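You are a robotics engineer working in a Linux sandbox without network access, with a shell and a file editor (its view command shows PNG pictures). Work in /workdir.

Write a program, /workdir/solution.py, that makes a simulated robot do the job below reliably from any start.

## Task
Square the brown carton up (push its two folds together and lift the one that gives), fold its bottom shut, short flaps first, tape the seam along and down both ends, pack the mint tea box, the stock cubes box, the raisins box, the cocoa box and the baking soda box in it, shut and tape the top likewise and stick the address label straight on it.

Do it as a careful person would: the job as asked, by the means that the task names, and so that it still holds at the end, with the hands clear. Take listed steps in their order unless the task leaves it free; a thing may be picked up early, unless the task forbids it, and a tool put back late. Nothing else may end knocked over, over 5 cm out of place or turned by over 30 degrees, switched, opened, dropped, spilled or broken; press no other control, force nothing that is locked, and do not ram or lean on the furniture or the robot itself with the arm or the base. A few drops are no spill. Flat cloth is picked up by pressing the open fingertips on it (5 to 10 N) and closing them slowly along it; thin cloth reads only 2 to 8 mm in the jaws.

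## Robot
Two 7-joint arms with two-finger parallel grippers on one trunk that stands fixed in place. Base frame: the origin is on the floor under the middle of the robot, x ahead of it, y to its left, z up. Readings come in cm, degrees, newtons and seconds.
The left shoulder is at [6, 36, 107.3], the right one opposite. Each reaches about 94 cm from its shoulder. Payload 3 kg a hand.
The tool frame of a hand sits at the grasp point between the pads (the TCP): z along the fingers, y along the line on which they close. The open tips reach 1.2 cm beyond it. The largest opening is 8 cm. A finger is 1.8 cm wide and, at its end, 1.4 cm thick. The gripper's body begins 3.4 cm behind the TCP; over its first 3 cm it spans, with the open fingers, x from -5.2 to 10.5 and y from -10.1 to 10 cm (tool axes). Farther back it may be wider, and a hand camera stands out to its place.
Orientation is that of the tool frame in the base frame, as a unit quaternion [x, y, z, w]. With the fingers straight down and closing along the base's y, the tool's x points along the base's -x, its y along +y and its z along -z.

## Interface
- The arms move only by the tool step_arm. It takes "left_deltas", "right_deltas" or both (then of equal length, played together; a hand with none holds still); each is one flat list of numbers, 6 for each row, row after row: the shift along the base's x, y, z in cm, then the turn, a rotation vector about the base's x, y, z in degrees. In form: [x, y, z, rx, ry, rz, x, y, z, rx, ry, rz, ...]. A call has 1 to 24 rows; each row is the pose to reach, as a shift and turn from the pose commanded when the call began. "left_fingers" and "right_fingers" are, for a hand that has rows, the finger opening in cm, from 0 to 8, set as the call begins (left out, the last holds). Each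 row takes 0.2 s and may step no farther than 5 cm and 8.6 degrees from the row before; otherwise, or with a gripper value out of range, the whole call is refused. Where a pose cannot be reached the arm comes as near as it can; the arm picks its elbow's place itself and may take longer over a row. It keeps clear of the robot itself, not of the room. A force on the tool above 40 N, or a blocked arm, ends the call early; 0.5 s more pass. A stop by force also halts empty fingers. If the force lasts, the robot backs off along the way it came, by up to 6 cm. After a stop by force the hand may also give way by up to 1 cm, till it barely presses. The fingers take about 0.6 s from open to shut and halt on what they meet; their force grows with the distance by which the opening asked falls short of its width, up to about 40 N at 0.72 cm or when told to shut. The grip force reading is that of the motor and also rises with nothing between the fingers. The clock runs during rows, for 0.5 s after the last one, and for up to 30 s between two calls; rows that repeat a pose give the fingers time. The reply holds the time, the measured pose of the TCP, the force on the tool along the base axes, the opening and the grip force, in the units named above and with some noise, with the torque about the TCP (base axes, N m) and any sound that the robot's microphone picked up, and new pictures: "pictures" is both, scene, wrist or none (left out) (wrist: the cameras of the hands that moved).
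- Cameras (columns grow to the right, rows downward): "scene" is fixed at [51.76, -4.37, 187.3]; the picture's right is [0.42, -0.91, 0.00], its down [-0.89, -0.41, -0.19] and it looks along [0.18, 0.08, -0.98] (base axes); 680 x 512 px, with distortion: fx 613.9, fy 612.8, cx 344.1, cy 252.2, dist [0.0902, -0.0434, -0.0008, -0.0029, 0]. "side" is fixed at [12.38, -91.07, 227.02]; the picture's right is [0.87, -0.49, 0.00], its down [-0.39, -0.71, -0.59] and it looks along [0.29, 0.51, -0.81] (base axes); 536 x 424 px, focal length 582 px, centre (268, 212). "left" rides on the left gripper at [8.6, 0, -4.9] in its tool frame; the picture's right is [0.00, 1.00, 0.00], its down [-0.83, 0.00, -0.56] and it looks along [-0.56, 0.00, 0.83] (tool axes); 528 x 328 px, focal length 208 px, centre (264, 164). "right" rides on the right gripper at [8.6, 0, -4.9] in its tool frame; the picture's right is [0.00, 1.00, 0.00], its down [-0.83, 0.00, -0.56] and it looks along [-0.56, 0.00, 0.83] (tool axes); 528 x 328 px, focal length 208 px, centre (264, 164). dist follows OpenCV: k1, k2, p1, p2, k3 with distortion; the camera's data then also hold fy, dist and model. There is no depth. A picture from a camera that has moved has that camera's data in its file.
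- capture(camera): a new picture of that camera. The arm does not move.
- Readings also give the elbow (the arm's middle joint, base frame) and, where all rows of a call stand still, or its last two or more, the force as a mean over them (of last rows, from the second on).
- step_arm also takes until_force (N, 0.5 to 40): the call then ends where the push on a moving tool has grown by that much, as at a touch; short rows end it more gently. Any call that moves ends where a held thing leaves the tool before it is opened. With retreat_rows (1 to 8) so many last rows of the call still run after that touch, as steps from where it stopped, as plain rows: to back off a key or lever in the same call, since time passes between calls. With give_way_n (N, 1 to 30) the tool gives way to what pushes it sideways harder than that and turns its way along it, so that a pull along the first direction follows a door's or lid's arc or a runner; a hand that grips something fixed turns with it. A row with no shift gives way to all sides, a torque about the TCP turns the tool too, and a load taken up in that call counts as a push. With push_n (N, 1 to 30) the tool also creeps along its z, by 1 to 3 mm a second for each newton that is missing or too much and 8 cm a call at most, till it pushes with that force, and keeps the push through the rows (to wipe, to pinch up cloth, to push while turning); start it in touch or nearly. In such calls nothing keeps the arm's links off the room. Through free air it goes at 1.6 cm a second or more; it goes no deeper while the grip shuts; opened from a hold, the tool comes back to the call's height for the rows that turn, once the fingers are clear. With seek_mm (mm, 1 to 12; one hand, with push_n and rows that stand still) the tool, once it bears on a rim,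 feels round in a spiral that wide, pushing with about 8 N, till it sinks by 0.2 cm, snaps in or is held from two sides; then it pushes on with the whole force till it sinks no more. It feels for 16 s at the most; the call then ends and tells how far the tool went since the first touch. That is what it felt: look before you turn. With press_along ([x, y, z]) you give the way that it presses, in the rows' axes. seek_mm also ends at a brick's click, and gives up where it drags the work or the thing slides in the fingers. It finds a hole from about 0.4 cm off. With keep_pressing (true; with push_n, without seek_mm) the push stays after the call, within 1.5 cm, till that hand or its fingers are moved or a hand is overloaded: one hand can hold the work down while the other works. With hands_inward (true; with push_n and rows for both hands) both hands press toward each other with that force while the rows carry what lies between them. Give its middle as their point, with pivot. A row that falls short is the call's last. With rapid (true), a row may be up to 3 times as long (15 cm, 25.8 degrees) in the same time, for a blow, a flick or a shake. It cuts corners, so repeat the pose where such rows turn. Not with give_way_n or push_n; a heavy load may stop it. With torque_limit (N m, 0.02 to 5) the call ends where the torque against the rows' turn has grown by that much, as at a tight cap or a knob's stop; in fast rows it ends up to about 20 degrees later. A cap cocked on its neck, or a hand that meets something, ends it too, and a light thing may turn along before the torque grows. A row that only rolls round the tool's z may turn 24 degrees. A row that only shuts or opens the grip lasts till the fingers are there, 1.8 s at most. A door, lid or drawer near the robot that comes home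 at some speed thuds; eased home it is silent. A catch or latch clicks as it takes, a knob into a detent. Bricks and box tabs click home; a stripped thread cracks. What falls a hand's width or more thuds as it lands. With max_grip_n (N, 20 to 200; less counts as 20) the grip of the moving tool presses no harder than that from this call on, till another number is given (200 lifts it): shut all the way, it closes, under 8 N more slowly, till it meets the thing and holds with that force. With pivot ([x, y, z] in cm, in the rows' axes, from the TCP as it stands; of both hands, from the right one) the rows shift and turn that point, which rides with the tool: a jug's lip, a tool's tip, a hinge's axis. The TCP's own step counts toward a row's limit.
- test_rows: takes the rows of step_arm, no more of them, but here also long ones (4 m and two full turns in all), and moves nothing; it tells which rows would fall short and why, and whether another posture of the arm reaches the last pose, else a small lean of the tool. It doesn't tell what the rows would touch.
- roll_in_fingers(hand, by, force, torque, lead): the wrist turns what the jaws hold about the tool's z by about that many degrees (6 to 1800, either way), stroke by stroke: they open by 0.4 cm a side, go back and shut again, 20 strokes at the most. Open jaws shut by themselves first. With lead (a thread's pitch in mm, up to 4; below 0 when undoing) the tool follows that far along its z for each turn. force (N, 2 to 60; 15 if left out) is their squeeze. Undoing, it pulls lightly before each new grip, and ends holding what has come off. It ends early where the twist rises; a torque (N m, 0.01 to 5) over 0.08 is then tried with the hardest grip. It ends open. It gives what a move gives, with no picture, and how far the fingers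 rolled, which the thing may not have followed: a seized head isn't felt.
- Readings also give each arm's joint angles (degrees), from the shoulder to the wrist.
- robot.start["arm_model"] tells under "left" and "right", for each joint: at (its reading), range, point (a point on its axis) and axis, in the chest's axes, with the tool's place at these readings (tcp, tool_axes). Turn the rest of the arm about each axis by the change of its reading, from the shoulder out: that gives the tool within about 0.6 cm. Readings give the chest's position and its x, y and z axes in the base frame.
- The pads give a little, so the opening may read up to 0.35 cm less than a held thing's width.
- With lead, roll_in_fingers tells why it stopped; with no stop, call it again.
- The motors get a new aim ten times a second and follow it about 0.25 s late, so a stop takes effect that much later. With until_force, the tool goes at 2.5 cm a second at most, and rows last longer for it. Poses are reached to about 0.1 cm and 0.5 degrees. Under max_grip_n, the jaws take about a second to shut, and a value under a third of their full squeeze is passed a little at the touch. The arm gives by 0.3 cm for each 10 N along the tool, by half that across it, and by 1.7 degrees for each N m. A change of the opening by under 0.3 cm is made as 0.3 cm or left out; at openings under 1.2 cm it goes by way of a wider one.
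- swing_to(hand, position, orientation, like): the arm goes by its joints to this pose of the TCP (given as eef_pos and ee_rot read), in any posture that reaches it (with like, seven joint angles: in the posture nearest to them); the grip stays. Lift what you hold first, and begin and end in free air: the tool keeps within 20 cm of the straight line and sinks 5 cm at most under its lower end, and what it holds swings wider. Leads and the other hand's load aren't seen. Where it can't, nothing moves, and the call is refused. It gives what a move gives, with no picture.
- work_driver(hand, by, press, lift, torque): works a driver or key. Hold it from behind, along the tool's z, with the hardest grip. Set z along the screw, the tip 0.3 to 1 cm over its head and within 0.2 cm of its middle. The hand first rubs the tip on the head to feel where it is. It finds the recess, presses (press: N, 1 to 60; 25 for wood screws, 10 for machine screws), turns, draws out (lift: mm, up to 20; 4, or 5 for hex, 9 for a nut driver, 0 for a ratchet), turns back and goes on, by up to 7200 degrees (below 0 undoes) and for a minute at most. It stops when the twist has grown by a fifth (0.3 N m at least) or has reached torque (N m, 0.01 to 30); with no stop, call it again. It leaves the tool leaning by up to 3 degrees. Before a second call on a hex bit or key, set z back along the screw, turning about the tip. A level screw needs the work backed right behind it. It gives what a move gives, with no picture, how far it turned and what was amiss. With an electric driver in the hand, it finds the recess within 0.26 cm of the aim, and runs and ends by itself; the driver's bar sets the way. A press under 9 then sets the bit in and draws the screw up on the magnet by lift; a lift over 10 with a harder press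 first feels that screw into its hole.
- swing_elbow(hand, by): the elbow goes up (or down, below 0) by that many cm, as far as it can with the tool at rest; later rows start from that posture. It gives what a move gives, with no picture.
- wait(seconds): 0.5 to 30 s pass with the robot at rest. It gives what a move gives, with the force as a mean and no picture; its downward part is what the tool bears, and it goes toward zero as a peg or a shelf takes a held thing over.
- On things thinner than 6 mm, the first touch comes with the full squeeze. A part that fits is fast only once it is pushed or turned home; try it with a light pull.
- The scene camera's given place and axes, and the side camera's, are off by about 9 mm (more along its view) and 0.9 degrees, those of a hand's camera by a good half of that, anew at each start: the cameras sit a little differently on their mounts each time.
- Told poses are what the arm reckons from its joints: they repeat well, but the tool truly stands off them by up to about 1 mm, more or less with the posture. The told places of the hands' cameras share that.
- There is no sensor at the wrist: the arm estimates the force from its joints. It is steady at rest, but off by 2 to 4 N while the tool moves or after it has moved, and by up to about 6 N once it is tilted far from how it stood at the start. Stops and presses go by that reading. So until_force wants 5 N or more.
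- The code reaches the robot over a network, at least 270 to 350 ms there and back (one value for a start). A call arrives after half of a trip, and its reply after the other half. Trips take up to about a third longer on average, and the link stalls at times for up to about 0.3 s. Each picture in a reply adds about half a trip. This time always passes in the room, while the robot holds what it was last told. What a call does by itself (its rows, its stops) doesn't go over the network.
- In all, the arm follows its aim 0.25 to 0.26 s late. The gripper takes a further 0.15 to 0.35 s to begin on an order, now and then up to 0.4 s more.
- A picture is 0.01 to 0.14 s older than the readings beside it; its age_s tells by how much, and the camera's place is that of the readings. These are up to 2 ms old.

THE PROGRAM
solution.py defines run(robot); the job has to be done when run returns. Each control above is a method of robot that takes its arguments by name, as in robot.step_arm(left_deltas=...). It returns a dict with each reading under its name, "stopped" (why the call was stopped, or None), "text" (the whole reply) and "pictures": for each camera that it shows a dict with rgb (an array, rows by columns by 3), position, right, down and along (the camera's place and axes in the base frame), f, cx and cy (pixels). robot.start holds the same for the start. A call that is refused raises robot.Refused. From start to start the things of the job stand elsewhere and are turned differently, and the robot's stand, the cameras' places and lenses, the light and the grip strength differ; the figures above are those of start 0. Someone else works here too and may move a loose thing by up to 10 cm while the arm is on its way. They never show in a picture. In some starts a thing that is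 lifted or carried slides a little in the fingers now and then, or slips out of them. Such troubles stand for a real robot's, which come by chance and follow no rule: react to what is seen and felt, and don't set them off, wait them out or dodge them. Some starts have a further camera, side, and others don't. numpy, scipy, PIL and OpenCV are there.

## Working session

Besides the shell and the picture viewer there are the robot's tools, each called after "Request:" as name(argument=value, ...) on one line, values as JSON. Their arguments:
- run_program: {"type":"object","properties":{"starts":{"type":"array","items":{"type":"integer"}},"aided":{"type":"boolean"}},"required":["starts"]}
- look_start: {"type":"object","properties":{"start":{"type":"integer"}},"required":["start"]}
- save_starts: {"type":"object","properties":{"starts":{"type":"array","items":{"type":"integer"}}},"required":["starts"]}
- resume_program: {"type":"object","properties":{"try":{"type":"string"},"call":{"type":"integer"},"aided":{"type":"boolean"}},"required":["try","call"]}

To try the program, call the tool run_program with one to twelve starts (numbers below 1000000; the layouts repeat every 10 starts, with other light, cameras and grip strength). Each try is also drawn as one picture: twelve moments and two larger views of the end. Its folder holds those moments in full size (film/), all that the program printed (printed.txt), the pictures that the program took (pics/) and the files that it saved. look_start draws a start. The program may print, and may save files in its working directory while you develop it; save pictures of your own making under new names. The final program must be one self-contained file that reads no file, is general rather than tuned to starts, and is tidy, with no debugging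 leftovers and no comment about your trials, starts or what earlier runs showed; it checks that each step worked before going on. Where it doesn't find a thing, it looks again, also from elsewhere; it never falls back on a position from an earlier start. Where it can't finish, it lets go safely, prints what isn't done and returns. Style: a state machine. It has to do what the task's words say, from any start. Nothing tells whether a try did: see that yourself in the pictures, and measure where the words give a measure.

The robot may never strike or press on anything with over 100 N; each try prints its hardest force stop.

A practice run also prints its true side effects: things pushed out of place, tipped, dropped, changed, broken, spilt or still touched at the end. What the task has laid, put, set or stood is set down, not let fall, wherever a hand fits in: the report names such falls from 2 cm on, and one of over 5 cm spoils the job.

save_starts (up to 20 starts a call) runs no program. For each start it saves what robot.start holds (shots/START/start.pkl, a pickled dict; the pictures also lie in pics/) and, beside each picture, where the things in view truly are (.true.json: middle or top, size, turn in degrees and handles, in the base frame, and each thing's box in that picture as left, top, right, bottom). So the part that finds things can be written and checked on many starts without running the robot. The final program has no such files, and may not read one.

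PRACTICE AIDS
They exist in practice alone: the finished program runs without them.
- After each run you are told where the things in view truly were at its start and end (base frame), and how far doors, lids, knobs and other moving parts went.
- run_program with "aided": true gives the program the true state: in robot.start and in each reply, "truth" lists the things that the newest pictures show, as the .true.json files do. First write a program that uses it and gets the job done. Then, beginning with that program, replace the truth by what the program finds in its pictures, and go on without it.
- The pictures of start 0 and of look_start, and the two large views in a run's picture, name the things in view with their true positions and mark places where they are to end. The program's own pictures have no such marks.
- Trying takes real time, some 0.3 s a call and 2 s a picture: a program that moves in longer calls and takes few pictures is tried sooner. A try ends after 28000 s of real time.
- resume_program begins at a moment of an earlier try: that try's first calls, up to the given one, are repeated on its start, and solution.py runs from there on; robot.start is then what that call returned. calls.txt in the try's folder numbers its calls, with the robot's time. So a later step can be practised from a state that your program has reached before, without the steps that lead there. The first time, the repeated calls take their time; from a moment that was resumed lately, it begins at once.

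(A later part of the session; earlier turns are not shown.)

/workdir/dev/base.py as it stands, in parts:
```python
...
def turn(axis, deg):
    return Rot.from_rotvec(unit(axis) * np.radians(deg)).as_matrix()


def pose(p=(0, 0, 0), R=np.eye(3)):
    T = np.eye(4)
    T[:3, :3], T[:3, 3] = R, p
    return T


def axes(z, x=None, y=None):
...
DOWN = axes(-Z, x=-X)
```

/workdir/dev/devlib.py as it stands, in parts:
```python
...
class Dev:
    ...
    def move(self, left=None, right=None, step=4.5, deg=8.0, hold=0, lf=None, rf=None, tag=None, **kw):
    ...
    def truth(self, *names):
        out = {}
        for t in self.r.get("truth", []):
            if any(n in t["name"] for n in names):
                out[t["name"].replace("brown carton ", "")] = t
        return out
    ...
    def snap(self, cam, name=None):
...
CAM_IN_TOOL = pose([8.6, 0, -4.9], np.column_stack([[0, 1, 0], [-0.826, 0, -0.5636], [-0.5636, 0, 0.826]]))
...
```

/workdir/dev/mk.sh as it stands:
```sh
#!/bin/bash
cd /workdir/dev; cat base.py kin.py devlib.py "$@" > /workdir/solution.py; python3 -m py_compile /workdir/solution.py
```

View /workdir/v/a.png

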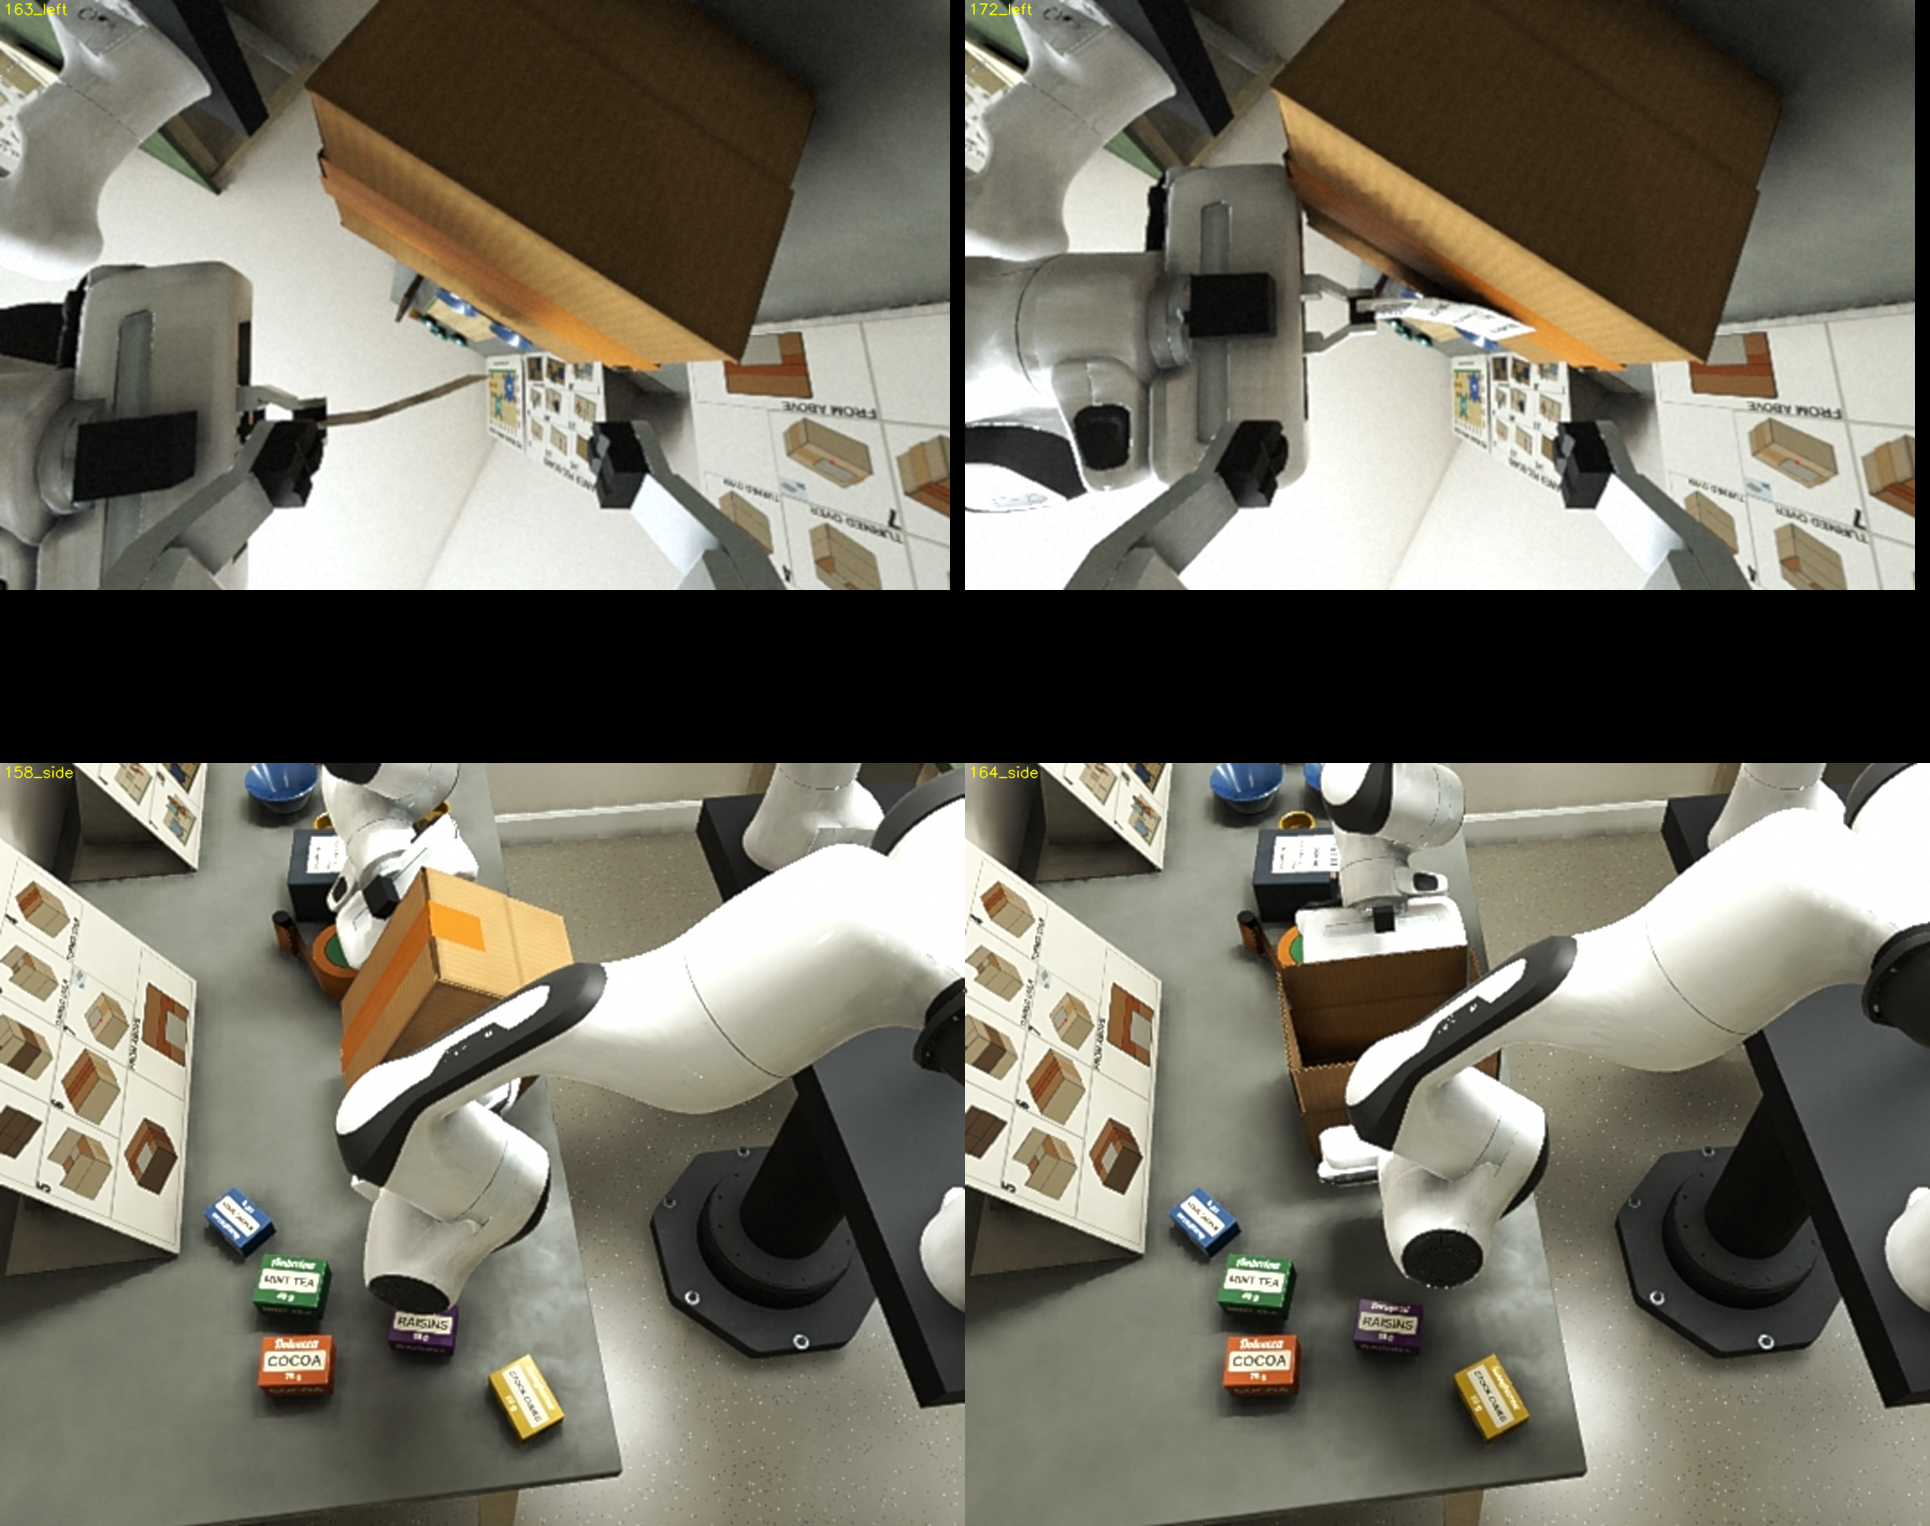

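```bash
cd /workdir/dev; cat > e23.py <<'E'
def view_pose(target, azimuth, elevation, distance, roll=0):
    out = turn(Z, azimuth) @ turn(Y, -elevation) @ X
    R = turn(out, roll) @ axes(-out, x=np.cross(-out, Z))
    return pose(target + distance*out, R) @ np.linalg.inv(CAM_IN_TOOL)
FLAT = [(69.5,2),(71,8),(70.4,-9),(71,13),(65,8.6),(71,3),(65.8,4.2),(69.9,3.6),(71,3),(71,-2)]
def run(robot):
    d = Dev(robot)
    print(d.r["left_eef_pos"], d.r["right_eef_pos"], d.r["left_ee_rot"], d.r["right_ee_rot"])
    d.move(left=pose([36, 34, 106], DOWN), right=pose([36, -34, 106], DOWN), lf=8, rf=8, hold=1)
    d.snap("scene")
    T = d.truth("wall")
    c = [t["centre"] for n, t in T.items() if n in ("back wall", "left wall")]
    c = np.mean(c, axis=0); c[2] = 74.5
    def V(s, k):
        az, el, dist, roll = [(165, 50, 36, 0), (105, 40, 40, 0), (135, 72, 27, -20)][k]
        return view_pose(c + s*Y*3, s*az, el, dist, s*roll)
    d.move(left=V(1, 0), right=V(-1, 1), hold=2); d.snap("left"); d.snap("right")
    d.move(left=V(1, 1), right=V(-1, 0), hold=2); d.snap("left"); d.snap("right")
    d.move(right=V(-1, 2), hold=2); d.snap("right")
    d.move(left=V(1, 2), right=V(-1, 1), hold=2); d.snap("left")
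    d.move(lf=0, rf=0, hold=5); print("grip", d.r["left_finger_force"], d.r["right_finger_force"])
E
./mk.sh e23.py
```

```text
(no output)
```

Request:
run_program(starts=[0,1,2,3,4,5,6,7,8,9], aided=true)

```text
start 0: the program crashed; ended at 3 s after 2 calls; force stops 0; side effects: none; picture: runs/035_start0/film.png
truly, at the start (base frame, cm): mint tea box middle [76.3, 29.6, 76.0], turned 160.0 degrees; brown carton inside top [68.2, 10.3, 81.8], turned -103.0 degrees; stock cubes box middle [65.1, 37.7, 75.3], turned 131.0 degrees; raisins box middle [93.8, 38.0, 75.6], turned -46.0 degrees; cocoa box middle [76.9, 38.8, 76.0], turned 24.0 degrees; baking soda box middle [88.9, 29.0, 75.5], turned 17.0 degrees; address label middle [62.3, -39.7, 81.5], turned -101.0 degrees; brown carton back bottom flap middle [60.5, -3.4, 75.1], turned to 0.0 degrees (shut 90.0, open 0.0); brown carton right bottom flap middle [60.1, -6.9, 74.4], turned to -0.0 degrees (shut 90.0, open 0.0); brown carton back wall middle [69.1, -5.4, 75.1], turned to 178.0 degrees (shut 90.0, open 0.0); brown carton front bottom flap middle [63.8, 11.2, 74.2], turned to 0.0 degrees (shut 90.0, open 0.0); brown carton left bottom flap middle [65.0, 14.6, 74.8], turned to 0.0 degrees (shut 90.0, open 0.0); brown carton back top flap middle [77.8, -7.3, 75.1], turned to 0.0 degrees (shut 90.0, open 0.0); brown carton left wall middle [73.3, 12.7, 74.8], turned to 2.0 degrees (shut 90.0, open 0.0); label feeder middle [64.9, -40.1, 77.7], turned -101.0 degrees; green tape gun middle [80.2, -22.5, 76.9], turned -4.0 degrees
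truly, at the end (base frame, cm): mint tea box middle [76.3, 29.6, 76.0], turned 160.0 degrees; brown carton inside top [68.2, 10.3, 81.8], turned -103.0 degrees; stock cubes box middle [65.1, 37.7, 75.3], turned 131.0 degrees; raisins box middle [93.8, 38.0, 75.6], turned -46.0 degrees; cocoa box middle [76.9, 38.8, 76.0], turned 24.0 degrees; baking soda box middle [88.9, 29.0, 75.5], turned 17.0 degrees; address label middle [62.3, -39.7, 81.5], turned -101.0 degrees; label feeder middle [64.9, -40.1, 77.7], turned -101.0 degrees
truly, parts that move: brown carton back bottom flap turns from 90 (shut) to 0 (open) degrees: 0 at the start, 0 to 0 on the way, 0 at the end; brown carton right bottom flap turns from 90 (shut) to 0 (open) degrees: -0 at the start, -0 to -0 on the way, -0 at the end; brown carton back wall turns from 90 (shut) to 0 (open) degrees: 178 at the start, 178 to 178 on the way, 178 at the end; brown carton front bottom flap turns from 90 (shut) to 0 (open) degrees: 0 at the start, 0 to 0 on the way, 0 at the end; brown carton left bottom flap turns from 90 (shut) to 0 (open) degrees: 0 at the start, 0 to 0 on the way, 0 at the end; brown carton back top flap turns from 90 (shut) to 0 (open) degrees: 0 at the start, 0 to 0 on the way, 0 at the end; brown carton left wall turns from 90 (shut) to 0 (open) degrees: 2 at the start, 2 to 2 on the way, 2 at the end
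[43.46, 29.14, 102.46] [48.0, -7.44, 98.03] [0.0, 1.0, 0.0, 0.0] [0.0, 1.0, -0.001, 0.0]
  return _methods._mean(a, axis=axis, dtype=dtype,
  ret = ret.dtype.type(ret / rcount)
Traceback (most recent call last):
  File "solution.py", line 212, in run
    c = np.mean(c, axis=0); c[2] = 74.5
                            ~^^^
TypeError: 'numpy.float64' object does not support item assignment

start 1: the program crashed; ended at 3 s after 2 calls; force stops 0; side effects: none; picture: runs/035_start1/film.png
truly, at the start (base frame, cm): brown carton middle [71.0, 15.5, 74.2], turned -90.0 degrees; mint tea box middle [83.2, 30.3, 76.0], turned 168.0 degrees; brown carton inside top [66.5, 15.5, 81.8], turned -90.0 degrees; stock cubes box middle [59.7, 45.1, 75.3], turned 111.0 degrees; raisins box middle [69.4, 36.4, 75.6], turned 167.0 degrees; cocoa box middle [82.6, 39.1, 76.0], turned 175.0 degrees; baking soda box middle [89.3, 21.3, 75.5], turned -49.0 degrees; address label middle [74.1, -33.5, 81.5], turned -95.0 degrees; brown carton back bottom flap middle [62.1, 0.5, 75.1], turned to 0.0 degrees (shut 90.0, open 0.0); green tape gun middle [70.5, -17.2, 76.9], turned -7.0 degrees; brown carton left bottom flap middle [62.5, 19.0, 74.8], turned to 0.0 degrees (shut 90.0, open 0.0); brown carton back wall middle [71.0, 0.5, 75.1], turned to 178.0 degrees (shut 90.0, open 0.0); brown carton front bottom flap middle [62.1, 15.5, 74.2], turned to 0.0 degrees (shut 90.0, open 0.0); brown carton left wall middle [71.0, 19.0, 74.8], turned to 2.0 degrees (shut 90.0, open 0.0); label feeder middle [76.7, -33.7, 77.7], turned -95.0 degrees; brown carton back top flap middle [79.9, 0.5, 75.1], turned to 0.0 degrees (shut 90.0, open 0.0)
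truly, at the end (base frame, cm): brown carton middle [71.0, 15.5, 74.2], turned -90.0 degrees; mint tea box middle [83.2, 30.3, 76.0], turned 168.0 degrees; brown carton inside top [66.5, 15.5, 81.8], turned -90.0 degrees; stock cubes box middle [59.7, 45.1, 75.3], turned 111.0 degrees; raisins box middle [69.4, 36.4, 75.6], turned 167.0 degrees; cocoa box middle [82.6, 39.1, 76.0], turned 175.0 degrees; baking soda box middle [89.3, 21.3, 75.5], turned -49.0 degrees; address label middle [74.1, -33.5, 81.5], turned -95.0 degrees; yellow ramekin middle [61.0, -48.0, 75.6], turned -90.0 degrees; brown carton left bottom flap middle [62.5, 19.0, 74.8], turned to 0.0 degrees (shut 90.0, open 0.0); drawer peg middle [59.0, -61.9, 78.9], turned -90.0 degrees
truly, parts that move: brown carton back bottom flap turns from 90 (shut) to 0 (open) degrees: 0 at the start, 0 to 0 on the way, 0 at the end; brown carton left bottom flap turns from 90 (shut) to 0 (open) degrees: 0 at the start, 0 to 0 on the way, 0 at the end; brown carton back wall turns from 90 (shut) to 0 (open) degrees: 178 at the start, 178 to 178 on the way, 178 at the end; brown carton front bottom flap turns from 90 (shut) to 0 (open) degrees: 0 at the start, 0 to 0 on the way, 0 at the end; brown carton left wall turns from 90 (shut) to 0 (open) degrees: 2 at the start, 2 to 2 on the way, 2 at the end; brown carton back top flap turns from 90 (shut) to 0 (open) degrees: 0 at the start, 0 to 0 on the way, 0 at the end
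[52.78, 42.37, 103.01] [55.03, -12.58, 107.57] [-0.001, 1.0, 0.0, 0.0] [0.0, 1.0, 0.0, 0.0]
  return _methods._mean(a, axis=axis, dtype=dtype,
  ret = ret.dtype.type(ret / rcount)
Traceback (most recent call last):
  File "solution.py", line 212, in run
    c = np.mean(c, axis=0); c[2] = 74.5
                            ~^^^
TypeError: 'numpy.float64' object does not support item assignment

start 2: the program crashed; ended at 3 s after 2 calls; force stops 0; side effects: none; picture: runs/035_start2/film.png
truly, at the start (base frame, cm): brown carton middle [67.9, -2.0, 74.2], turned -70.0 degrees; mint tea box middle [75.6, 26.7, 76.0], turned -86.0 degrees; brown carton inside top [63.7, -3.5, 81.8], turned -70.0 degrees; stock cubes box middle [63.5, 16.4, 75.3], turned -5.0 degrees; raisins box middle [65.0, 30.9, 75.6], turned 44.0 degrees; cocoa box middle [92.5, 30.8, 76.0], turned 11.0 degrees; baking soda box middle [88.5, 19.9, 75.5], turned 106.0 degrees; address label middle [65.4, -49.0, 81.5], turned -90.0 degrees; brown carton back bottom flap middle [64.6, -19.1, 75.1], turned to 0.0 degrees (shut 90.0, open 0.0); brown carton back wall middle [73.0, -16.1, 75.1], turned to 178.0 degrees (shut 90.0, open 0.0); brown carton front bottom flap middle [59.5, -5.0, 74.2], turned to 0.0 degrees (shut 90.0, open 0.0); brown carton left bottom flap middle [58.7, -1.6, 74.8], turned to 0.0 degrees (shut 90.0, open 0.0); green tape gun middle [78.1, -33.3, 76.9], turned -2.0 degrees; label feeder middle [68.0, -49.0, 77.7], turned -90.0 degrees; brown carton left wall middle [66.7, 1.3, 74.8], turned to 2.0 degrees (shut 90.0, open 0.0); brown carton back top flap middle [81.3, -13.0, 75.1], turned to 0.0 degrees (shut 90.0, open 0.0)
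truly, at the end (base frame, cm): brown carton middle [67.9, -2.0, 74.2], turned -70.0 degrees; mint tea box middle [75.6, 26.7, 76.0], turned -86.0 degrees; brown carton inside top [63.7, -3.5, 81.8], turned -70.0 degrees; stock cubes box middle [63.5, 16.4, 75.3], turned -5.0 degrees; raisins box middle [65.0, 30.9, 75.6], turned 44.0 degrees; cocoa box middle [92.5, 30.8, 76.0], turned 11.0 degrees; baking soda box middle [88.5, 19.9, 75.5], turned 106.0 degrees; address label middle [65.4, -49.0, 81.5], turned -90.0 degrees; brown carton back bottom flap middle [64.6, -19.1, 75.1], turned to 0.0 degrees (shut 90.0, open 0.0)
truly, parts that move: brown carton back bottom flap turns from 90 (shut) to 0 (open) degrees: 0 at the start, 0 to 0 on the way, 0 at the end; brown carton back wall turns from 90 (shut) to 0 (open) degrees: 178 at the start, 178 to 178 on the way, 178 at the end; brown carton front bottom flap turns from 90 (shut) to 0 (open) degrees: 0 at the start, 0 to 0 on the way, 0 at the end; brown carton left bottom flap turns from 90 (shut) to 0 (open) degrees: 0 at the start, 0 to 0 on the way, 0 at the end; brown carton left wall turns from 90 (shut) to 0 (open) degrees: 2 at the start, 2 to 2 on the way, 2 at the end; brown carton back top flap turns from 90 (shut) to 0 (open) degrees: 0 at the start, 0 to 0 on the way, 0 at the end
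[57.39, 32.47, 102.83] [55.09, -24.55, 100.18] [0.0, 1.0, 0.0, 0.0] [0.001, 1.0, 0.0, 0.0]
  return _methods._mean(a, axis=axis, dtype=dtype,
  ret = ret.dtype.type(ret / rcount)
Traceback (most recent call last):
  File "solution.py", line 212, in run
    c = np.mean(c, axis=0); c[2] = 74.5
                            ~^^^
TypeError: 'numpy.float64' object does not support item assignment

start 3: the program crashed; ended at 3 s after 2 calls; force stops 0; side effects: none; picture: runs/035_start3/film.png
truly, at the start (base frame, cm): brown carton middle [71.0, 20.5, 74.2], turned -90.0 degrees; mint tea box middle [57.7, 35.3, 76.0], turned -165.0 degrees; brown carton inside top [66.5, 20.5, 81.8], turned -90.0 degrees; stock cubes box middle [62.7, 50.3, 75.3], turned -129.0 degrees; raisins box middle [88.7, 26.0, 75.6], turned -89.0 degrees; cocoa box middle [69.6, 39.8, 76.0], turned -124.0 degrees; baking soda box middle [84.0, 48.5, 75.5], turned -159.0 degrees; address label middle [61.5, -28.0, 81.5], turned -90.0 degrees; brown carton back bottom flap middle [62.1, 5.5, 75.1], turned to 0.0 degrees (shut 90.0, open 0.0); brown carton back wall middle [71.0, 5.5, 75.1], turned to 178.0 degrees (shut 90.0, open 0.0); label feeder middle [64.1, -28.0, 77.7], turned -90.0 degrees; green tape gun middle [72.9, -14.5, 76.9], turned 0.0 degrees; brown carton left bottom flap middle [62.5, 24.0, 74.8], turned to 0.0 degrees (shut 90.0, open 0.0); brown carton front bottom flap middle [62.1, 20.5, 74.2], turned to 0.0 degrees (shut 90.0, open 0.0); brown carton back top flap middle [79.9, 5.5, 75.1], turned to 0.0 degrees (shut 90.0, open 0.0); brown carton left wall middle [71.0, 24.0, 74.8], turned to 2.0 degrees (shut 90.0, open 0.0)
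truly, at the end (base frame, cm): brown carton middle [71.0, 20.5, 74.2], turned -90.0 degrees; mint tea box middle [57.7, 35.3, 76.0], turned -165.0 degrees; brown carton inside top [66.5, 20.5, 81.8], turned -90.0 degrees; stock cubes box middle [62.7, 50.3, 75.3], turned -129.0 degrees; raisins box middle [88.7, 26.0, 75.6], turned -89.0 degrees; cocoa box middle [69.6, 39.8, 76.0], turned -124.0 degrees; baking soda box middle [84.0, 48.5, 75.5], turned -159.0 degrees; address label middle [61.5, -28.0, 81.5], turned -90.0 degrees; label feeder middle [64.1, -28.0, 77.7], turned -90.0 degrees; yellow ramekin middle [61.0, -43.0, 75.6], turned -90.0 degrees; drawer peg middle [59.0, -56.9, 78.9], turned -90.0 degrees; brown carton left bottom flap middle [62.5, 24.0, 74.8], turned to 0.0 degrees (shut 90.0, open 0.0); brown carton front bottom flap middle [62.1, 20.5, 74.2], turned to 0.0 degrees (shut 90.0, open 0.0); drawer peg middle [59.0, -61.1, 78.9], turned -90.0 degrees
truly, parts that move: brown carton back bottom flap turns from 90 (shut) to 0 (open) degrees: 0 at the start, 0 to 0 on the way, 0 at the end; brown carton back wall turns from 90 (shut) to 0 (open) degrees: 178 at the start, 178 to 178 on the way, 178 at the end; brown carton left bottom flap turns from 90 (shut) to 0 (open) degrees: 0 at the start, 0 to 0 on the way, 0 at the end; brown carton front bottom flap turns from 90 (shut) to 0 (open) degrees: 0 at the start, 0 to 0 on the way, 0 at the end; brown carton back top flap turns from 90 (shut) to 0 (open) degrees: 0 at the start, 0 to 0 on the way, 0 at the end; brown carton left wall turns from 90 (shut) to 0 (open) degrees: 2 at the start, 2 to 2 on the way, 2 at the end
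[46.81, 35.27, 106.52] [48.29, -4.99, 97.89] [0.0, 1.0, 0.0, 0.0] [0.0, 1.0, 0.0, 0.0]
  return _methods._mean(a, axis=axis, dtype=dtype,
  ret = ret.dtype.type(ret / rcount)
Traceback (most recent call last):
  File "solution.py", line 212, in run
    c = np.mean(c, axis=0); c[2] = 74.5
                            ~^^^
TypeError: 'numpy.float64' object does not support item assignment

start 4: the program crashed; ended at 3 s after 2 calls; force stops 0; side effects: none; picture: runs/035_start4/film.png
truly, at the start (base frame, cm): mint tea box middle [86.2, 22.9, 76.0], turned 31.0 degrees; brown carton inside top [61.2, 16.1, 81.8], turned -94.0 degrees; stock cubes box middle [67.4, 44.1, 75.3], turned -78.0 degrees; raisins box middle [84.2, 9.3, 75.6], turned 16.0 degrees; cocoa box middle [78.7, 45.8, 76.0], turned -113.0 degrees; baking soda box middle [91.5, 34.9, 75.5], turned -95.0 degrees; address label middle [61.5, -33.0, 81.5], turned -90.0 degrees; brown carton back bottom flap middle [55.6, 1.5, 75.1], turned to 0.0 degrees (shut 90.0, open 0.0); brown carton left bottom flap middle [57.4, 19.9, 74.8], turned to 0.0 degrees (shut 90.0, open 0.0); brown carton front bottom flap middle [56.8, 16.5, 74.2], turned to 0.0 degrees (shut 90.0, open 0.0); brown carton back wall middle [64.5, 0.8, 75.1], turned to 178.0 degrees (shut 90.0, open 0.0); brown carton left wall middle [65.9, 19.3, 74.8], turned to 2.0 degrees (shut 90.0, open 0.0)
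truly, at the end (base frame, cm): mint tea box middle [86.2, 22.9, 76.0], turned 31.0 degrees; brown carton inside top [61.2, 16.1, 81.8], turned -94.0 degrees; stock cubes box middle [67.4, 44.1, 75.3], turned -78.0 degrees; raisins box middle [84.2, 9.3, 75.6], turned 16.0 degrees; cocoa box middle [78.7, 45.8, 76.0], turned -113.0 degrees; baking soda box middle [91.5, 34.9, 75.5], turned -95.0 degrees; address label middle [61.5, -33.0, 81.5], turned -90.0 degrees; label feeder middle [64.1, -33.0, 77.7], turned -90.0 degrees; brown carton left bottom flap middle [57.4, 19.9, 74.8], turned to 0.0 degrees (shut 90.0, open 0.0); brown carton front bottom flap middle [56.8, 16.5, 74.2], turned to 0.0 degrees (shut 90.0, open 0.0); yellow ramekin middle [61.0, -48.0, 75.6], turned -90.0 degrees; drawer peg middle [59.0, -61.9, 78.9], turned -90.0 degrees
truly, parts that move: brown carton back bottom flap turns from 90 (shut) to 0 (open) degrees: 0 at the start, 0 to 0 on the way, 0 at the end; brown carton left bottom flap turns from 90 (shut) to 0 (open) degrees: 0 at the start, 0 to 0 on the way, 0 at the end; brown carton front bottom flap turns from 90 (shut) to 0 (open) degrees: 0 at the start, 0 to 0 on the way, 0 at the end; brown carton back wall turns from 90 (shut) to 0 (open) degrees: 178 at the start, 178 to 178 on the way, 178 at the end; brown carton left wall turns from 90 (shut) to 0 (open) degrees: 2 at the start, 2 to 2 on the way, 2 at the end
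[44.83, 38.68, 106.29] [40.51, -6.71, 107.55] [0.001, 1.0, 0.0, -0.001] [0.0, 1.0, -0.001, 0.001]
  return _methods._mean(a, axis=axis, dtype=dtype,
  ret = ret.dtype.type(ret / rcount)
Traceback (most recent call last):
  File "solution.py", line 212, in run
    c = np.mean(c, axis=0); c[2] = 74.5
                            ~^^^
TypeError: 'numpy.float64' object does not support item assignment

start 5: the program crashed; ended at 3 s after 2 calls; force stops 0; side effects: none; picture: runs/035_start5/film.png
truly, at the start (base frame, cm): brown carton middle [71.0, 10.5, 74.2], turned -90.0 degrees; mint tea box middle [62.8, 29.2, 76.0], turned 9.0 degrees; brown carton inside top [66.5, 10.5, 81.8], turned -90.0 degrees; stock cubes box middle [54.2, 34.7, 75.3], turned 86.0 degrees; raisins box middle [75.8, 28.9, 75.6], turned 68.0 degrees; cocoa box middle [81.0, 42.4, 76.0], turned 73.0 degrees; baking soda box middle [87.4, 31.5, 75.5], turned -64.0 degrees; address label middle [61.5, -38.0, 81.5], turned -90.0 degrees; brown carton back bottom flap middle [62.1, -4.5, 75.1], turned to 0.0 degrees (shut 90.0, open 0.0); brown carton right bottom flap middle [62.5, -8.0, 74.4], turned to -0.0 degrees (shut 90.0, open 0.0); brown carton back wall middle [71.0, -4.5, 75.1], turned to 178.0 degrees (shut 90.0, open 0.0); brown carton front bottom flap middle [62.1, 10.5, 74.2], turned to 0.0 degrees (shut 90.0, open 0.0); brown carton right wall middle [71.0, -8.0, 74.4], turned to 2.0 degrees (shut 90.0, open 0.0); brown carton left bottom flap middle [62.5, 14.0, 74.8], turned to 0.0 degrees (shut 90.0, open 0.0); brown carton left wall middle [71.0, 14.0, 74.8], turned to 2.0 degrees (shut 90.0, open 0.0); green tape gun middle [72.9, -24.5, 76.9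], turned 0.0 degrees
truly, at the end (base frame, cm): brown carton middle [71.0, 10.5, 74.2], turned -90.0 degrees; mint tea box middle [62.8, 29.2, 76.0], turned 9.0 degrees; brown carton inside top [66.5, 10.5, 81.8], turned -90.0 degrees; stock cubes box middle [54.2, 34.7, 75.3], turned 86.0 degrees; raisins box middle [75.8, 28.9, 75.6], turned 68.0 degrees; cocoa box middle [81.0, 42.4, 76.0], turned 73.0 degrees; baking soda box middle [87.4, 31.5, 75.5], turned -64.0 degrees; address label middle [61.5, -38.0, 81.5], turned -90.0 degrees; label feeder middle [64.1, -38.0, 77.7], turned -90.0 degrees; yellow ramekin middle [61.0, -53.0, 75.6], turned -90.0 degrees
truly, parts that move: brown carton back bottom flap turns from 90 (shut) to 0 (open) degrees: 0 at the start, 0 to 0 on the way, 0 at the end; brown carton right bottom flap turns from 90 (shut) to 0 (open) degrees: -0 at the start, -0 to -0 on the way, -0 at the end; brown carton back wall turns from 90 (shut) to 0 (open) degrees: 178 at the start, 178 to 178 on the way, 178 at the end; brown carton front bottom flap turns from 90 (shut) to 0 (open) degrees: 0 at the start, 0 to 0 on the way, 0 at the end; brown carton right wall turns from 90 (shut) to 0 (open) degrees: 2 at the start, 2 to 2 on the way, 2 at the end; brown carton left bottom flap turns from 90 (shut) to 0 (open) degrees: 0 at the start, 0 to 0 on the way, 0 at the end; brown carton left wall turns from 90 (shut) to 0 (open) degrees: 2 at the start, 2 to 2 on the way, 2 at the end
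[51.61, 43.76, 98.45] [48.08, -6.43, 104.65] [0.0, 1.0, 0.0, 0.0] [-0.001, 1.0, 0.0, 0.002]
  return _methods._mean(a, axis=axis, dtype=dtype,
  ret = ret.dtype.type(ret / rcount)
Traceback (most recent call last):
  File "solution.py", line 212, in run
    c = np.mean(c, axis=0); c[2] = 74.5
                            ~^^^
TypeError: 'numpy.float64' object does not support item assignment

start 6: the program crashed; ended at 3 s after 2 calls; force stops 0; side effects: none; picture: runs/035_start6/film.png
truly, at the start (base frame, cm): brown carton middle [64.7, 11.6, 74.2], turned -82.0 degrees; mint tea box middle [60.7, 31.1, 76.0], turned 122.0 degrees; brown carton inside top [60.3, 11.0, 81.8], turned -82.0 degrees; stock cubes box middle [58.1, 41.6, 75.3], turned -165.0 degrees; raisins box middle [73.4, 32.3, 75.6], turned 95.0 degrees; cocoa box middle [70.2, 41.3, 76.0], turned -153.0 degrees; baking soda box middle [86.9, 29.4, 75.5], turned 37.0 degrees; address label middle [63.2, -39.3, 81.5], turned -84.0 degrees; green tape gun middle [69.1, -23.8, 76.9], turned -1.0 degrees; brown carton back bottom flap middle [58.1, -4.5, 75.1], turned to 0.0 degrees (shut 90.0, open 0.0); brown carton back wall middle [66.9, -3.2, 75.1], turned to 178.0 degrees (shut 90.0, open 0.0); brown carton back top flap middle [75.6, -1.9, 75.1], turned to 0.0 degrees (shut 90.0, open 0.0); brown carton left bottom flap middle [55.8, 13.9, 74.8], turned to 0.0 degrees (shut 90.0, open 0.0); brown carton left wall middle [64.2, 15.1, 74.8], turned to 2.0 degrees (shut 90.0, open 0.0); label feeder middle [65.8, -39.1, 77.7], turned -84.0 degrees; brown carton front bottom flap middle [55.9, 10.4, 74.2], turned to 0.0 degrees (shut 90.0, open 0.0)
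truly, at the end (base frame, cm): brown carton middle [64.7, 11.6, 74.2], turned -82.0 degrees; mint tea box middle [60.7, 31.1, 76.0], turned 122.0 degrees; brown carton inside top [60.3, 11.0, 81.8], turned -82.0 degrees; stock cubes box middle [58.1, 41.6, 75.3], turned -165.0 degrees; raisins box middle [73.4, 32.3, 75.6], turned 95.0 degrees; cocoa box middle [70.2, 41.3, 76.0], turned -153.0 degrees; baking soda box middle [86.9, 29.4, 75.5], turned 37.0 degrees; address label middle [63.2, -39.3, 81.5], turned -84.0 degrees; label feeder middle [65.8, -39.1, 77.7], turned -84.0 degrees; brown carton left bottom flap middle [55.8, 13.9, 74.8], turned to 0.0 degrees (shut 90.0, open 0.0); yellow ramekin middle [61.0, -53.0, 75.6], turned -90.0 degrees; brown carton front bottom flap middle [55.9, 10.4, 74.2], turned to 0.0 degrees (shut 90.0, open 0.0)
truly, parts that move: brown carton back bottom flap turns from 90 (shut) to 0 (open) degrees: 0 at the start, 0 to 0 on the way, 0 at the end; brown carton back wall turns from 90 (shut) to 0 (open) degrees: 178 at the start, 178 to 178 on the way, 178 at the end; brown carton back top flap turns from 90 (shut) to 0 (open) degrees: 0 at the start, 0 to 0 on the way, 0 at the end; brown carton left bottom flap turns from 90 (shut) to 0 (open) degrees: 0 at the start, 0 to 0 on the way, 0 at the end; brown carton left wall turns from 90 (shut) to 0 (open) degrees: 2 at the start, 2 to 2 on the way, 2 at the end; brown carton front bottom flap turns from 90 (shut) to 0 (open) degrees: 0 at the start, 0 to 0 on the way, 0 at the end
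[47.97, 36.52, 101.73] [62.98, -13.41, 105.59] [-0.001, 1.0, 0.0, -0.001] [0.002, 1.0, 0.0, -0.001]
  return _methods._mean(a, axis=axis, dtype=dtype,
  ret = ret.dtype.type(ret / rcount)
Traceback (most recent call last):
  File "solution.py", line 212, in run
    c = np.mean(c, axis=0); c[2] = 74.5
                            ~^^^
TypeError: 'numpy.float64' object does not support item assignment

start 7: the program crashed; ended at 3 s after 2 calls; force stops 0; side effects: none; picture: runs/035_start7/film.png
truly, at the start (base frame, cm): brown carton middle [68.4, 10.9, 74.2], turned -78.0 degrees; mint tea box middle [63.6, 31.1, 76.0], turned 95.0 degrees; brown carton inside top [64.0, 10.0, 81.8], turned -78.0 degrees; stock cubes box middle [92.8, 29.0, 75.3], turned 89.0 degrees; raisins box middle [77.1, 30.0, 75.6], turned 73.0 degrees; cocoa box middle [74.3, 39.8, 76.0], turned -95.0 degrees; baking soda box middle [92.9, 38.8, 75.5], turned -155.0 degrees; address label middle [66.5, -39.2, 81.5], turned -99.0 degrees; brown carton back bottom flap middle [62.7, -5.6, 75.1], turned to 0.0 degrees (shut 90.0, open 0.0); brown carton front bottom flap middle [59.7, 9.1, 74.2], turned to 0.0 degrees (shut 90.0, open 0.0); brown carton left bottom flap middle [59.3, 12.6, 74.8], turned to 0.0 degrees (shut 90.0, open 0.0); brown carton back wall middle [71.4, -3.8, 75.1], turned to 178.0 degrees (shut 90.0, open 0.0); brown carton left wall middle [67.7, 14.3, 74.8], turned to 2.0 degrees (shut 90.0, open 0.0); brown carton back top flap middle [80.1, -2.0, 75.1], turned to 0.0 degrees (shut 90.0, open 0.0)
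truly, at the end (base frame, cm): brown carton middle [68.4, 10.9, 74.2], turned -78.0 degrees; mint tea box middle [63.6, 31.1, 76.0], turned 95.0 degrees; brown carton inside top [64.0, 10.0, 81.8], turned -78.0 degrees; stock cubes box middle [92.8, 29.0, 75.3], turned 89.0 degrees; raisins box middle [77.1, 30.0, 75.6], turned 73.0 degrees; cocoa box middle [74.3, 39.8, 76.0], turned -95.0 degrees; baking soda box middle [92.9, 38.8, 75.5], turned -155.0 degrees; address label middle [66.5, -39.2, 81.5], turned -99.0 degrees; label feeder middle [69.1, -39.6, 77.7], turned -99.0 degrees; brown carton left bottom flap middle [59.3, 12.6, 74.8], turned to 0.0 degrees (shut 90.0, open 0.0)
truly, parts that move: brown carton back bottom flap turns from 90 (shut) to 0 (open) degrees: 0 at the start, 0 to 0 on the way, 0 at the end; brown carton front bottom flap turns from 90 (shut) to 0 (open) degrees: 0 at the start, 0 to 0 on the way, 0 at the end; brown carton left bottom flap turns from 90 (shut) to 0 (open) degrees: 0 at the start, 0 to 0 on the way, 0 at the end; brown carton back wall turns from 90 (shut) to 0 (open) degrees: 178 at the start, 178 to 178 on the way, 178 at the end; brown carton left wall turns from 90 (shut) to 0 (open) degrees: 2 at the start, 2 to 2 on the way, 2 at the end; brown carton back top flap turns from 90 (shut) to 0 (open) degrees: 0 at the start, 0 to 0 on the way, 0 at the end
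[42.04, 35.92, 103.64] [48.21, -5.32, 104.37] [0.0, 1.0, 0.0, 0.0] [0.0, 1.0, 0.0, 0.0]
  return _methods._mean(a, axis=axis, dtype=dtype,
  ret = ret.dtype.type(ret / rcount)
Traceback (most recent call last):
  File "solution.py", line 212, in run
    c = np.mean(c, axis=0); c[2] = 74.5
                            ~^^^
TypeError: 'numpy.float64' object does not support item assignment

start 8: the program crashed; ended at 3 s after 2 calls; force stops 0; side effects: none; picture: runs/035_start8/film.png
truly, at the start (base frame, cm): brown carton middle [71.0, 10.5, 74.2], turned -90.0 degrees; mint tea box middle [67.2, 27.9, 76.0], turned 135.0 degrees; brown carton inside top [66.6, 10.5, 81.8], turned -90.0 degrees; stock cubes box middle [90.6, 25.7, 75.3], turned 81.0 degrees; raisins box middle [58.2, 30.1, 75.6], turned -82.0 degrees; cocoa box middle [71.9, 39.6, 76.0], turned -143.0 degrees; baking soda box middle [55.1, 16.6, 75.5], turned 72.0 degrees; address label middle [66.9, -38.9, 81.5], turned -106.0 degrees; brown carton right bottom flap middle [62.5, -8.0, 74.4], turned to -0.0 degrees (shut 90.0, open 0.0); brown carton back bottom flap middle [62.1, -4.5, 75.1], turned to 0.0 degrees (shut 90.0, open 0.0); brown carton back wall middle [71.0, -4.5, 75.1], turned to 178.0 degrees (shut 90.0, open 0.0); green tape gun middle [77.3, -21.5, 76.9], turned -2.0 degrees; label feeder middle [69.4, -39.7, 77.7], turned -106.0 degrees; brown carton front bottom flap middle [62.1, 10.5, 74.2], turned to 0.0 degrees (shut 90.0, open 0.0); brown carton back top flap middle [79.9, -4.5, 75.1], turned to 0.0 degrees (shut 90.0, open 0.0); brown carton left bottom flap middle [62.5, 14.0, 74.8], turned to 0.0 degrees (shut 90.0, open 0.0)
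truly, at the end (base frame, cm): brown carton middle [71.0, 10.5, 74.2], turned -90.0 degrees; mint tea box middle [67.2, 27.9, 76.0], turned 135.0 degrees; brown carton inside top [66.6, 10.5, 81.8], turned -90.0 degrees; stock cubes box middle [90.6, 25.7, 75.3], turned 81.0 degrees; raisins box middle [58.2, 30.1, 75.6], turned -82.0 degrees; cocoa box middle [71.9, 39.6, 76.0], turned -143.0 degrees; baking soda box middle [55.1, 16.6, 75.5], turned 72.0 degrees; address label middle [66.9, -38.9, 81.5], turned -106.0 degrees; yellow ramekin middle [61.0, -53.0, 75.6], turned -90.0 degrees; label feeder middle [69.4, -39.7, 77.7], turned -106.0 degrees
truly, parts that move: brown carton right bottom flap turns from 90 (shut) to 0 (open) degrees: -0 at the start, -0 to -0 on the way, -0 at the end; brown carton back bottom flap turns from 90 (shut) to 0 (open) degrees: 0 at the start, 0 to 0 on the way, 0 at the end; brown carton back wall turns from 90 (shut) to 0 (open) degrees: 178 at the start, 178 to 178 on the way, 178 at the end; brown carton front bottom flap turns from 90 (shut) to 0 (open) degrees: 0 at the start, 0 to 0 on the way, 0 at the end; brown carton back top flap turns from 90 (shut) to 0 (open) degrees: 0 at the start, 0 to 0 on the way, 0 at the end; brown carton left bottom flap turns from 90 (shut) to 0 (open) degrees: 0 at the start, 0 to 0 on the way, 0 at the end
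[40.77, 32.41, 108.17] [53.47, -15.36, 98.7] [0.0, 1.0, 0.0, 0.001] [0.0, 1.0, 0.0, 0.001]
  return _methods._mean(a, axis=axis, dtype=dtype,
  ret = ret.dtype.type(ret / rcount)
Traceback (most recent call last):
  File "solution.py", line 212, in run
    c = np.mean(c, axis=0); c[2] = 74.5
                            ~^^^
TypeError: 'numpy.float64' object does not support item assignment

start 9: the program crashed; ended at 3 s after 2 calls; force stops 0; side effects: none; picture: runs/035_start9/film.png
truly, at the start (base frame, cm): brown carton middle [71.0, 5.5, 74.2], turned -90.0 degrees; mint tea box middle [88.3, 26.6, 76.0], turned 0.0 degrees; brown carton inside top [66.5, 5.5, 81.8], turned -90.0 degrees; stock cubes box middle [63.3, 37.8, 75.3], turned -98.0 degrees; raisins box middle [73.5, 26.0, 75.6], turned -38.0 degrees; cocoa box middle [83.9, 36.7, 76.0], turned -64.0 degrees; baking soda box middle [89.7, 19.0, 75.5], turned -88.0 degrees; address label middle [61.5, -43.0, 81.5], turned -90.0 degrees; brown carton back bottom flap middle [62.1, -9.5, 75.1], turned to 0.0 degrees (shut 90.0, open 0.0); brown carton back wall middle [71.0, -9.5, 75.1], turned to 178.0 degrees (shut 90.0, open 0.0); green tape gun middle [72.9, -29.5, 76.9], turned 0.0 degrees; brown carton back top flap middle [79.9, -9.5, 75.1], turned to 0.0 degrees (shut 90.0, open 0.0); label feeder middle [64.1, -43.0, 77.7], turned -90.0 degrees; brown carton front bottom flap middle [62.1, 5.5, 74.2], turned to 0.0 degrees (shut 90.0, open 0.0); brown carton left bottom flap middle [62.5, 9.0, 74.8], turned to 0.0 degrees (shut 90.0, open 0.0); brown carton left wall middle [71.0, 9.0, 74.8], turned to 2.0 degrees (shut 90.0, open 0.0)
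truly, at the end (base frame, cm): brown carton middle [71.0, 5.5, 74.2], turned -90.0 degrees; mint tea box middle [88.3, 26.6, 76.0], turned 0.0 degrees; brown carton inside top [66.5, 5.5, 81.8], turned -90.0 degrees; stock cubes box middle [63.3, 37.8, 75.3], turned -98.0 degrees; raisins box middle [73.5, 26.0, 75.6], turned -38.0 degrees; cocoa box middle [83.9, 36.7, 76.0], turned -64.0 degrees; baking soda box middle [89.7, 19.0, 75.5], turned -88.0 degrees; address label middle [61.5, -43.0, 81.5], turned -90.0 degrees; label feeder middle [64.1, -43.0, 77.7], turned -90.0 degrees
truly, parts that move: brown carton back bottom flap turns from 90 (shut) to 0 (open) degrees: 0 at the start, 0 to 0 on the way, 0 at the end; brown carton back wall turns from 90 (shut) to 0 (open) degrees: 178 at the start, 178 to 178 on the way, 178 at the end; brown carton back top flap turns from 90 (shut) to 0 (open) degrees: 0 at the start, 0 to 0 on the way, 0 at the end; brown carton front bottom flap turns from 90 (shut) to 0 (open) degrees: 0 at the start, 0 to 0 on the way, 0 at the end; brown carton left bottom flap turns from 90 (shut) to 0 (open) degrees: 0 at the start, 0 to 0 on the way, 0 at the end; brown carton left wall turns from 90 (shut) to 0 (open) degrees: 2 at the start, 2 to 2 on the way, 2 at the end
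[59.45, 35.68, 106.08] [62.42, -18.85, 102.54] [0.0, 1.0, 0.0, 0.0] [0.0, 1.0, 0.0, 0.0]
  return _methods._mean(a, axis=axis, dtype=dtype,
  ret = ret.dtype.type(ret / rcount)
Traceback (most recent call last):
  File "solution.py", line 212, in run
    c = np.mean(c, axis=0); c[2] = 74.5
                            ~^^^
TypeError: 'numpy.float64' object does not support item assignment
```

```bash
cd /workdir/dev; python3 - <<'E'
s=open('e23.py').read()
s=s.replace('''    print(d.r["left_eef_pos"], d.r["right_eef_pos"], d.r["left_ee_rot"], d.r["right_ee_rot"])
''','''    c = np.array(d.truth("back wall")["back wall"]["centre"]) + Y*7.5; c[2] = 74.5
''').replace('''    T = d.truth("wall")
    c = [t["centre"] for n, t in T.items() if n in ("back wall", "left wall")]
    c = np.mean(c, axis=0); c[2] = 74.5
''','')
open('e23.py','w').write(s)
E
./mk.sh e23.py
```

```text
(no output)
```

Request:
run_program(starts=[1], aided=true)

```text
start 1: the program ran to its end; ended at 21 s after 13 calls; force stops 0; side effects: none; picture: runs/036_start1/film.png
truly, at the start (base frame, cm): brown carton middle [71.0, 15.5, 74.2], turned -90.0 degrees; mint tea box middle [83.2, 30.3, 76.0], turned 168.0 degrees; brown carton inside top [66.5, 15.5, 81.8], turned -90.0 degrees; stock cubes box middle [59.7, 45.1, 75.3], turned 111.0 degrees; raisins box middle [69.4, 36.4, 75.6], turned 167.0 degrees; cocoa box middle [82.6, 39.1, 76.0], turned 175.0 degrees; baking soda box middle [89.3, 21.3, 75.5], turned -49.0 degrees; address label middle [74.1, -33.5, 81.5], turned -95.0 degrees; brown carton back bottom flap middle [62.1, 0.5, 75.1], turned to 0.0 degrees (shut 90.0, open 0.0); green tape gun middle [70.5, -17.2, 76.9], turned -7.0 degrees; brown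 carton left bottom flap middle [62.5, 19.0, 74.8], turned to 0.0 degrees (shut 90.0, open 0.0); brown carton back wall middle [71.0, 0.5, 75.1], turned to 178.0 degrees (shut 90.0, open 0.0); brown carton front bottom flap middle [62.1, 15.5, 74.2], turned to 0.0 degrees (shut 90.0, open 0.0); brown carton left wall middle [71.0, 19.0, 74.8], turned to 2.0 degrees (shut 90.0, open 0.0); label feeder middle [76.7, -33.7, 77.7], turned -95.0 degrees; brown carton back top flap middle [79.9, 0.5, 75.1], turned to 0.0 degrees (shut 90.0, open 0.0)
truly, at the end (base frame, cm): brown carton middle [71.0, 15.5, 74.2], turned -90.0 degrees; mint tea box middle [83.2, 30.3, 76.0], turned 168.0 degrees; brown carton inside top [66.5, 15.5, 81.8], turned -90.0 degrees; stock cubes box middle [59.7, 45.1, 75.3], turned 111.0 degrees; raisins box middle [69.4, 36.4, 75.6], turned 167.0 degrees; cocoa box middle [82.6, 39.1, 76.0], turned 175.0 degrees; baking soda box middle [89.3, 21.3, 75.5], turned -49.0 degrees; address label middle [74.1, -33.5, 81.5], turned -95.0 degrees; brown carton left bottom flap middle [62.5, 19.0, 74.8], turned to 0.0 degrees (shut 90.0, open 0.0); brown carton left wall middle [71.0, 19.0, 74.8], turned to 2.0 degrees (shut 90.0, open 0.0); brown carton front bottom flap middle [62.1, 15.5, 74.2], turned to 0.0 degrees (shut 90.0, open 0.0); green tape gun middle [70.5, -17.2, 76.9], turned -7.0 degrees; brown carton left top flap middle [79.5, 19.0, 74.8], turned to 0.0 degrees (shut 90.0, open 0.0); brown carton front top flap middle [79.9, 15.5, 74.2], turned to 0.0 degrees (shut 90.0, open 0.0); label feeder middle [76.7, -33.7, 77.7], turned -95.0 degrees; brown carton back bottom flap middle [62.1, 0.5, 75.1], turned to 0.0 degrees (shut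 90.0, open 0.0)
truly, parts that move: brown carton back bottom flap turns from 90 (shut) to 0 (open) degrees: 0 at the start, 0 to 0 on the way, 0 at the end; brown carton left bottom flap turns from 90 (shut) to 0 (open) degrees: 0 at the start, 0 to 0 on the way, 0 at the end; brown carton back wall turns from 90 (shut) to 0 (open) degrees: 178 at the start, 178 to 178 on the way, 178 at the end; brown carton front bottom flap turns from 90 (shut) to 0 (open) degrees: 0 at the start, 0 to 0 on the way, 0 at the end; brown carton left wall turns from 90 (shut) to 0 (open) degrees: 2 at the start, 2 to 2 on the way, 2 at the end; brown carton back top flap turns from 90 (shut) to 0 (open) degrees: 0 at the start, 0 to 0 on the way, 0 at the end; brown carton right bottom flap turns from 90 (shut) to 0 (open) degrees: -0 at the start, -0 to -0 on the way, -0 at the end; brown carton right wall turns from 90 (shut) to 0 (open) degrees: 2 at the start, 2 to 2 on the way, 2 at the end
[None] #3 t=7.7 | l p=[48.68 19.03 94.54] e=4.07,25.6 F=[-0.4  0.2 -1.9] o=8.0 | r p=[ 60.34 -22.52  93.21] e=4.65,17.1 F=[-2.3  1.5  4.2] o=8.0
    left hand out of reach, approached as far as the arm can: row 19 (row 19: joint 5 at its end (1 is at the shoulder); short by 0.4 
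[None] #6 t=11.1 | l p=[59.51 31.49 92.1 ] e=7.02,13.6 F=[ 0.1  1.1 -0.5] o=8.0 | r p=[54.25 -8.27 92.65] e=8.56,25.7 F=[-1.9  0.9  1.3] o=8.0
    right hand out of reach, approached as far as the arm can: row 7 (row 7: joint 5 at its end (1 is at the shoulder); short by 1.4 c
grip 18.6 17.4
```

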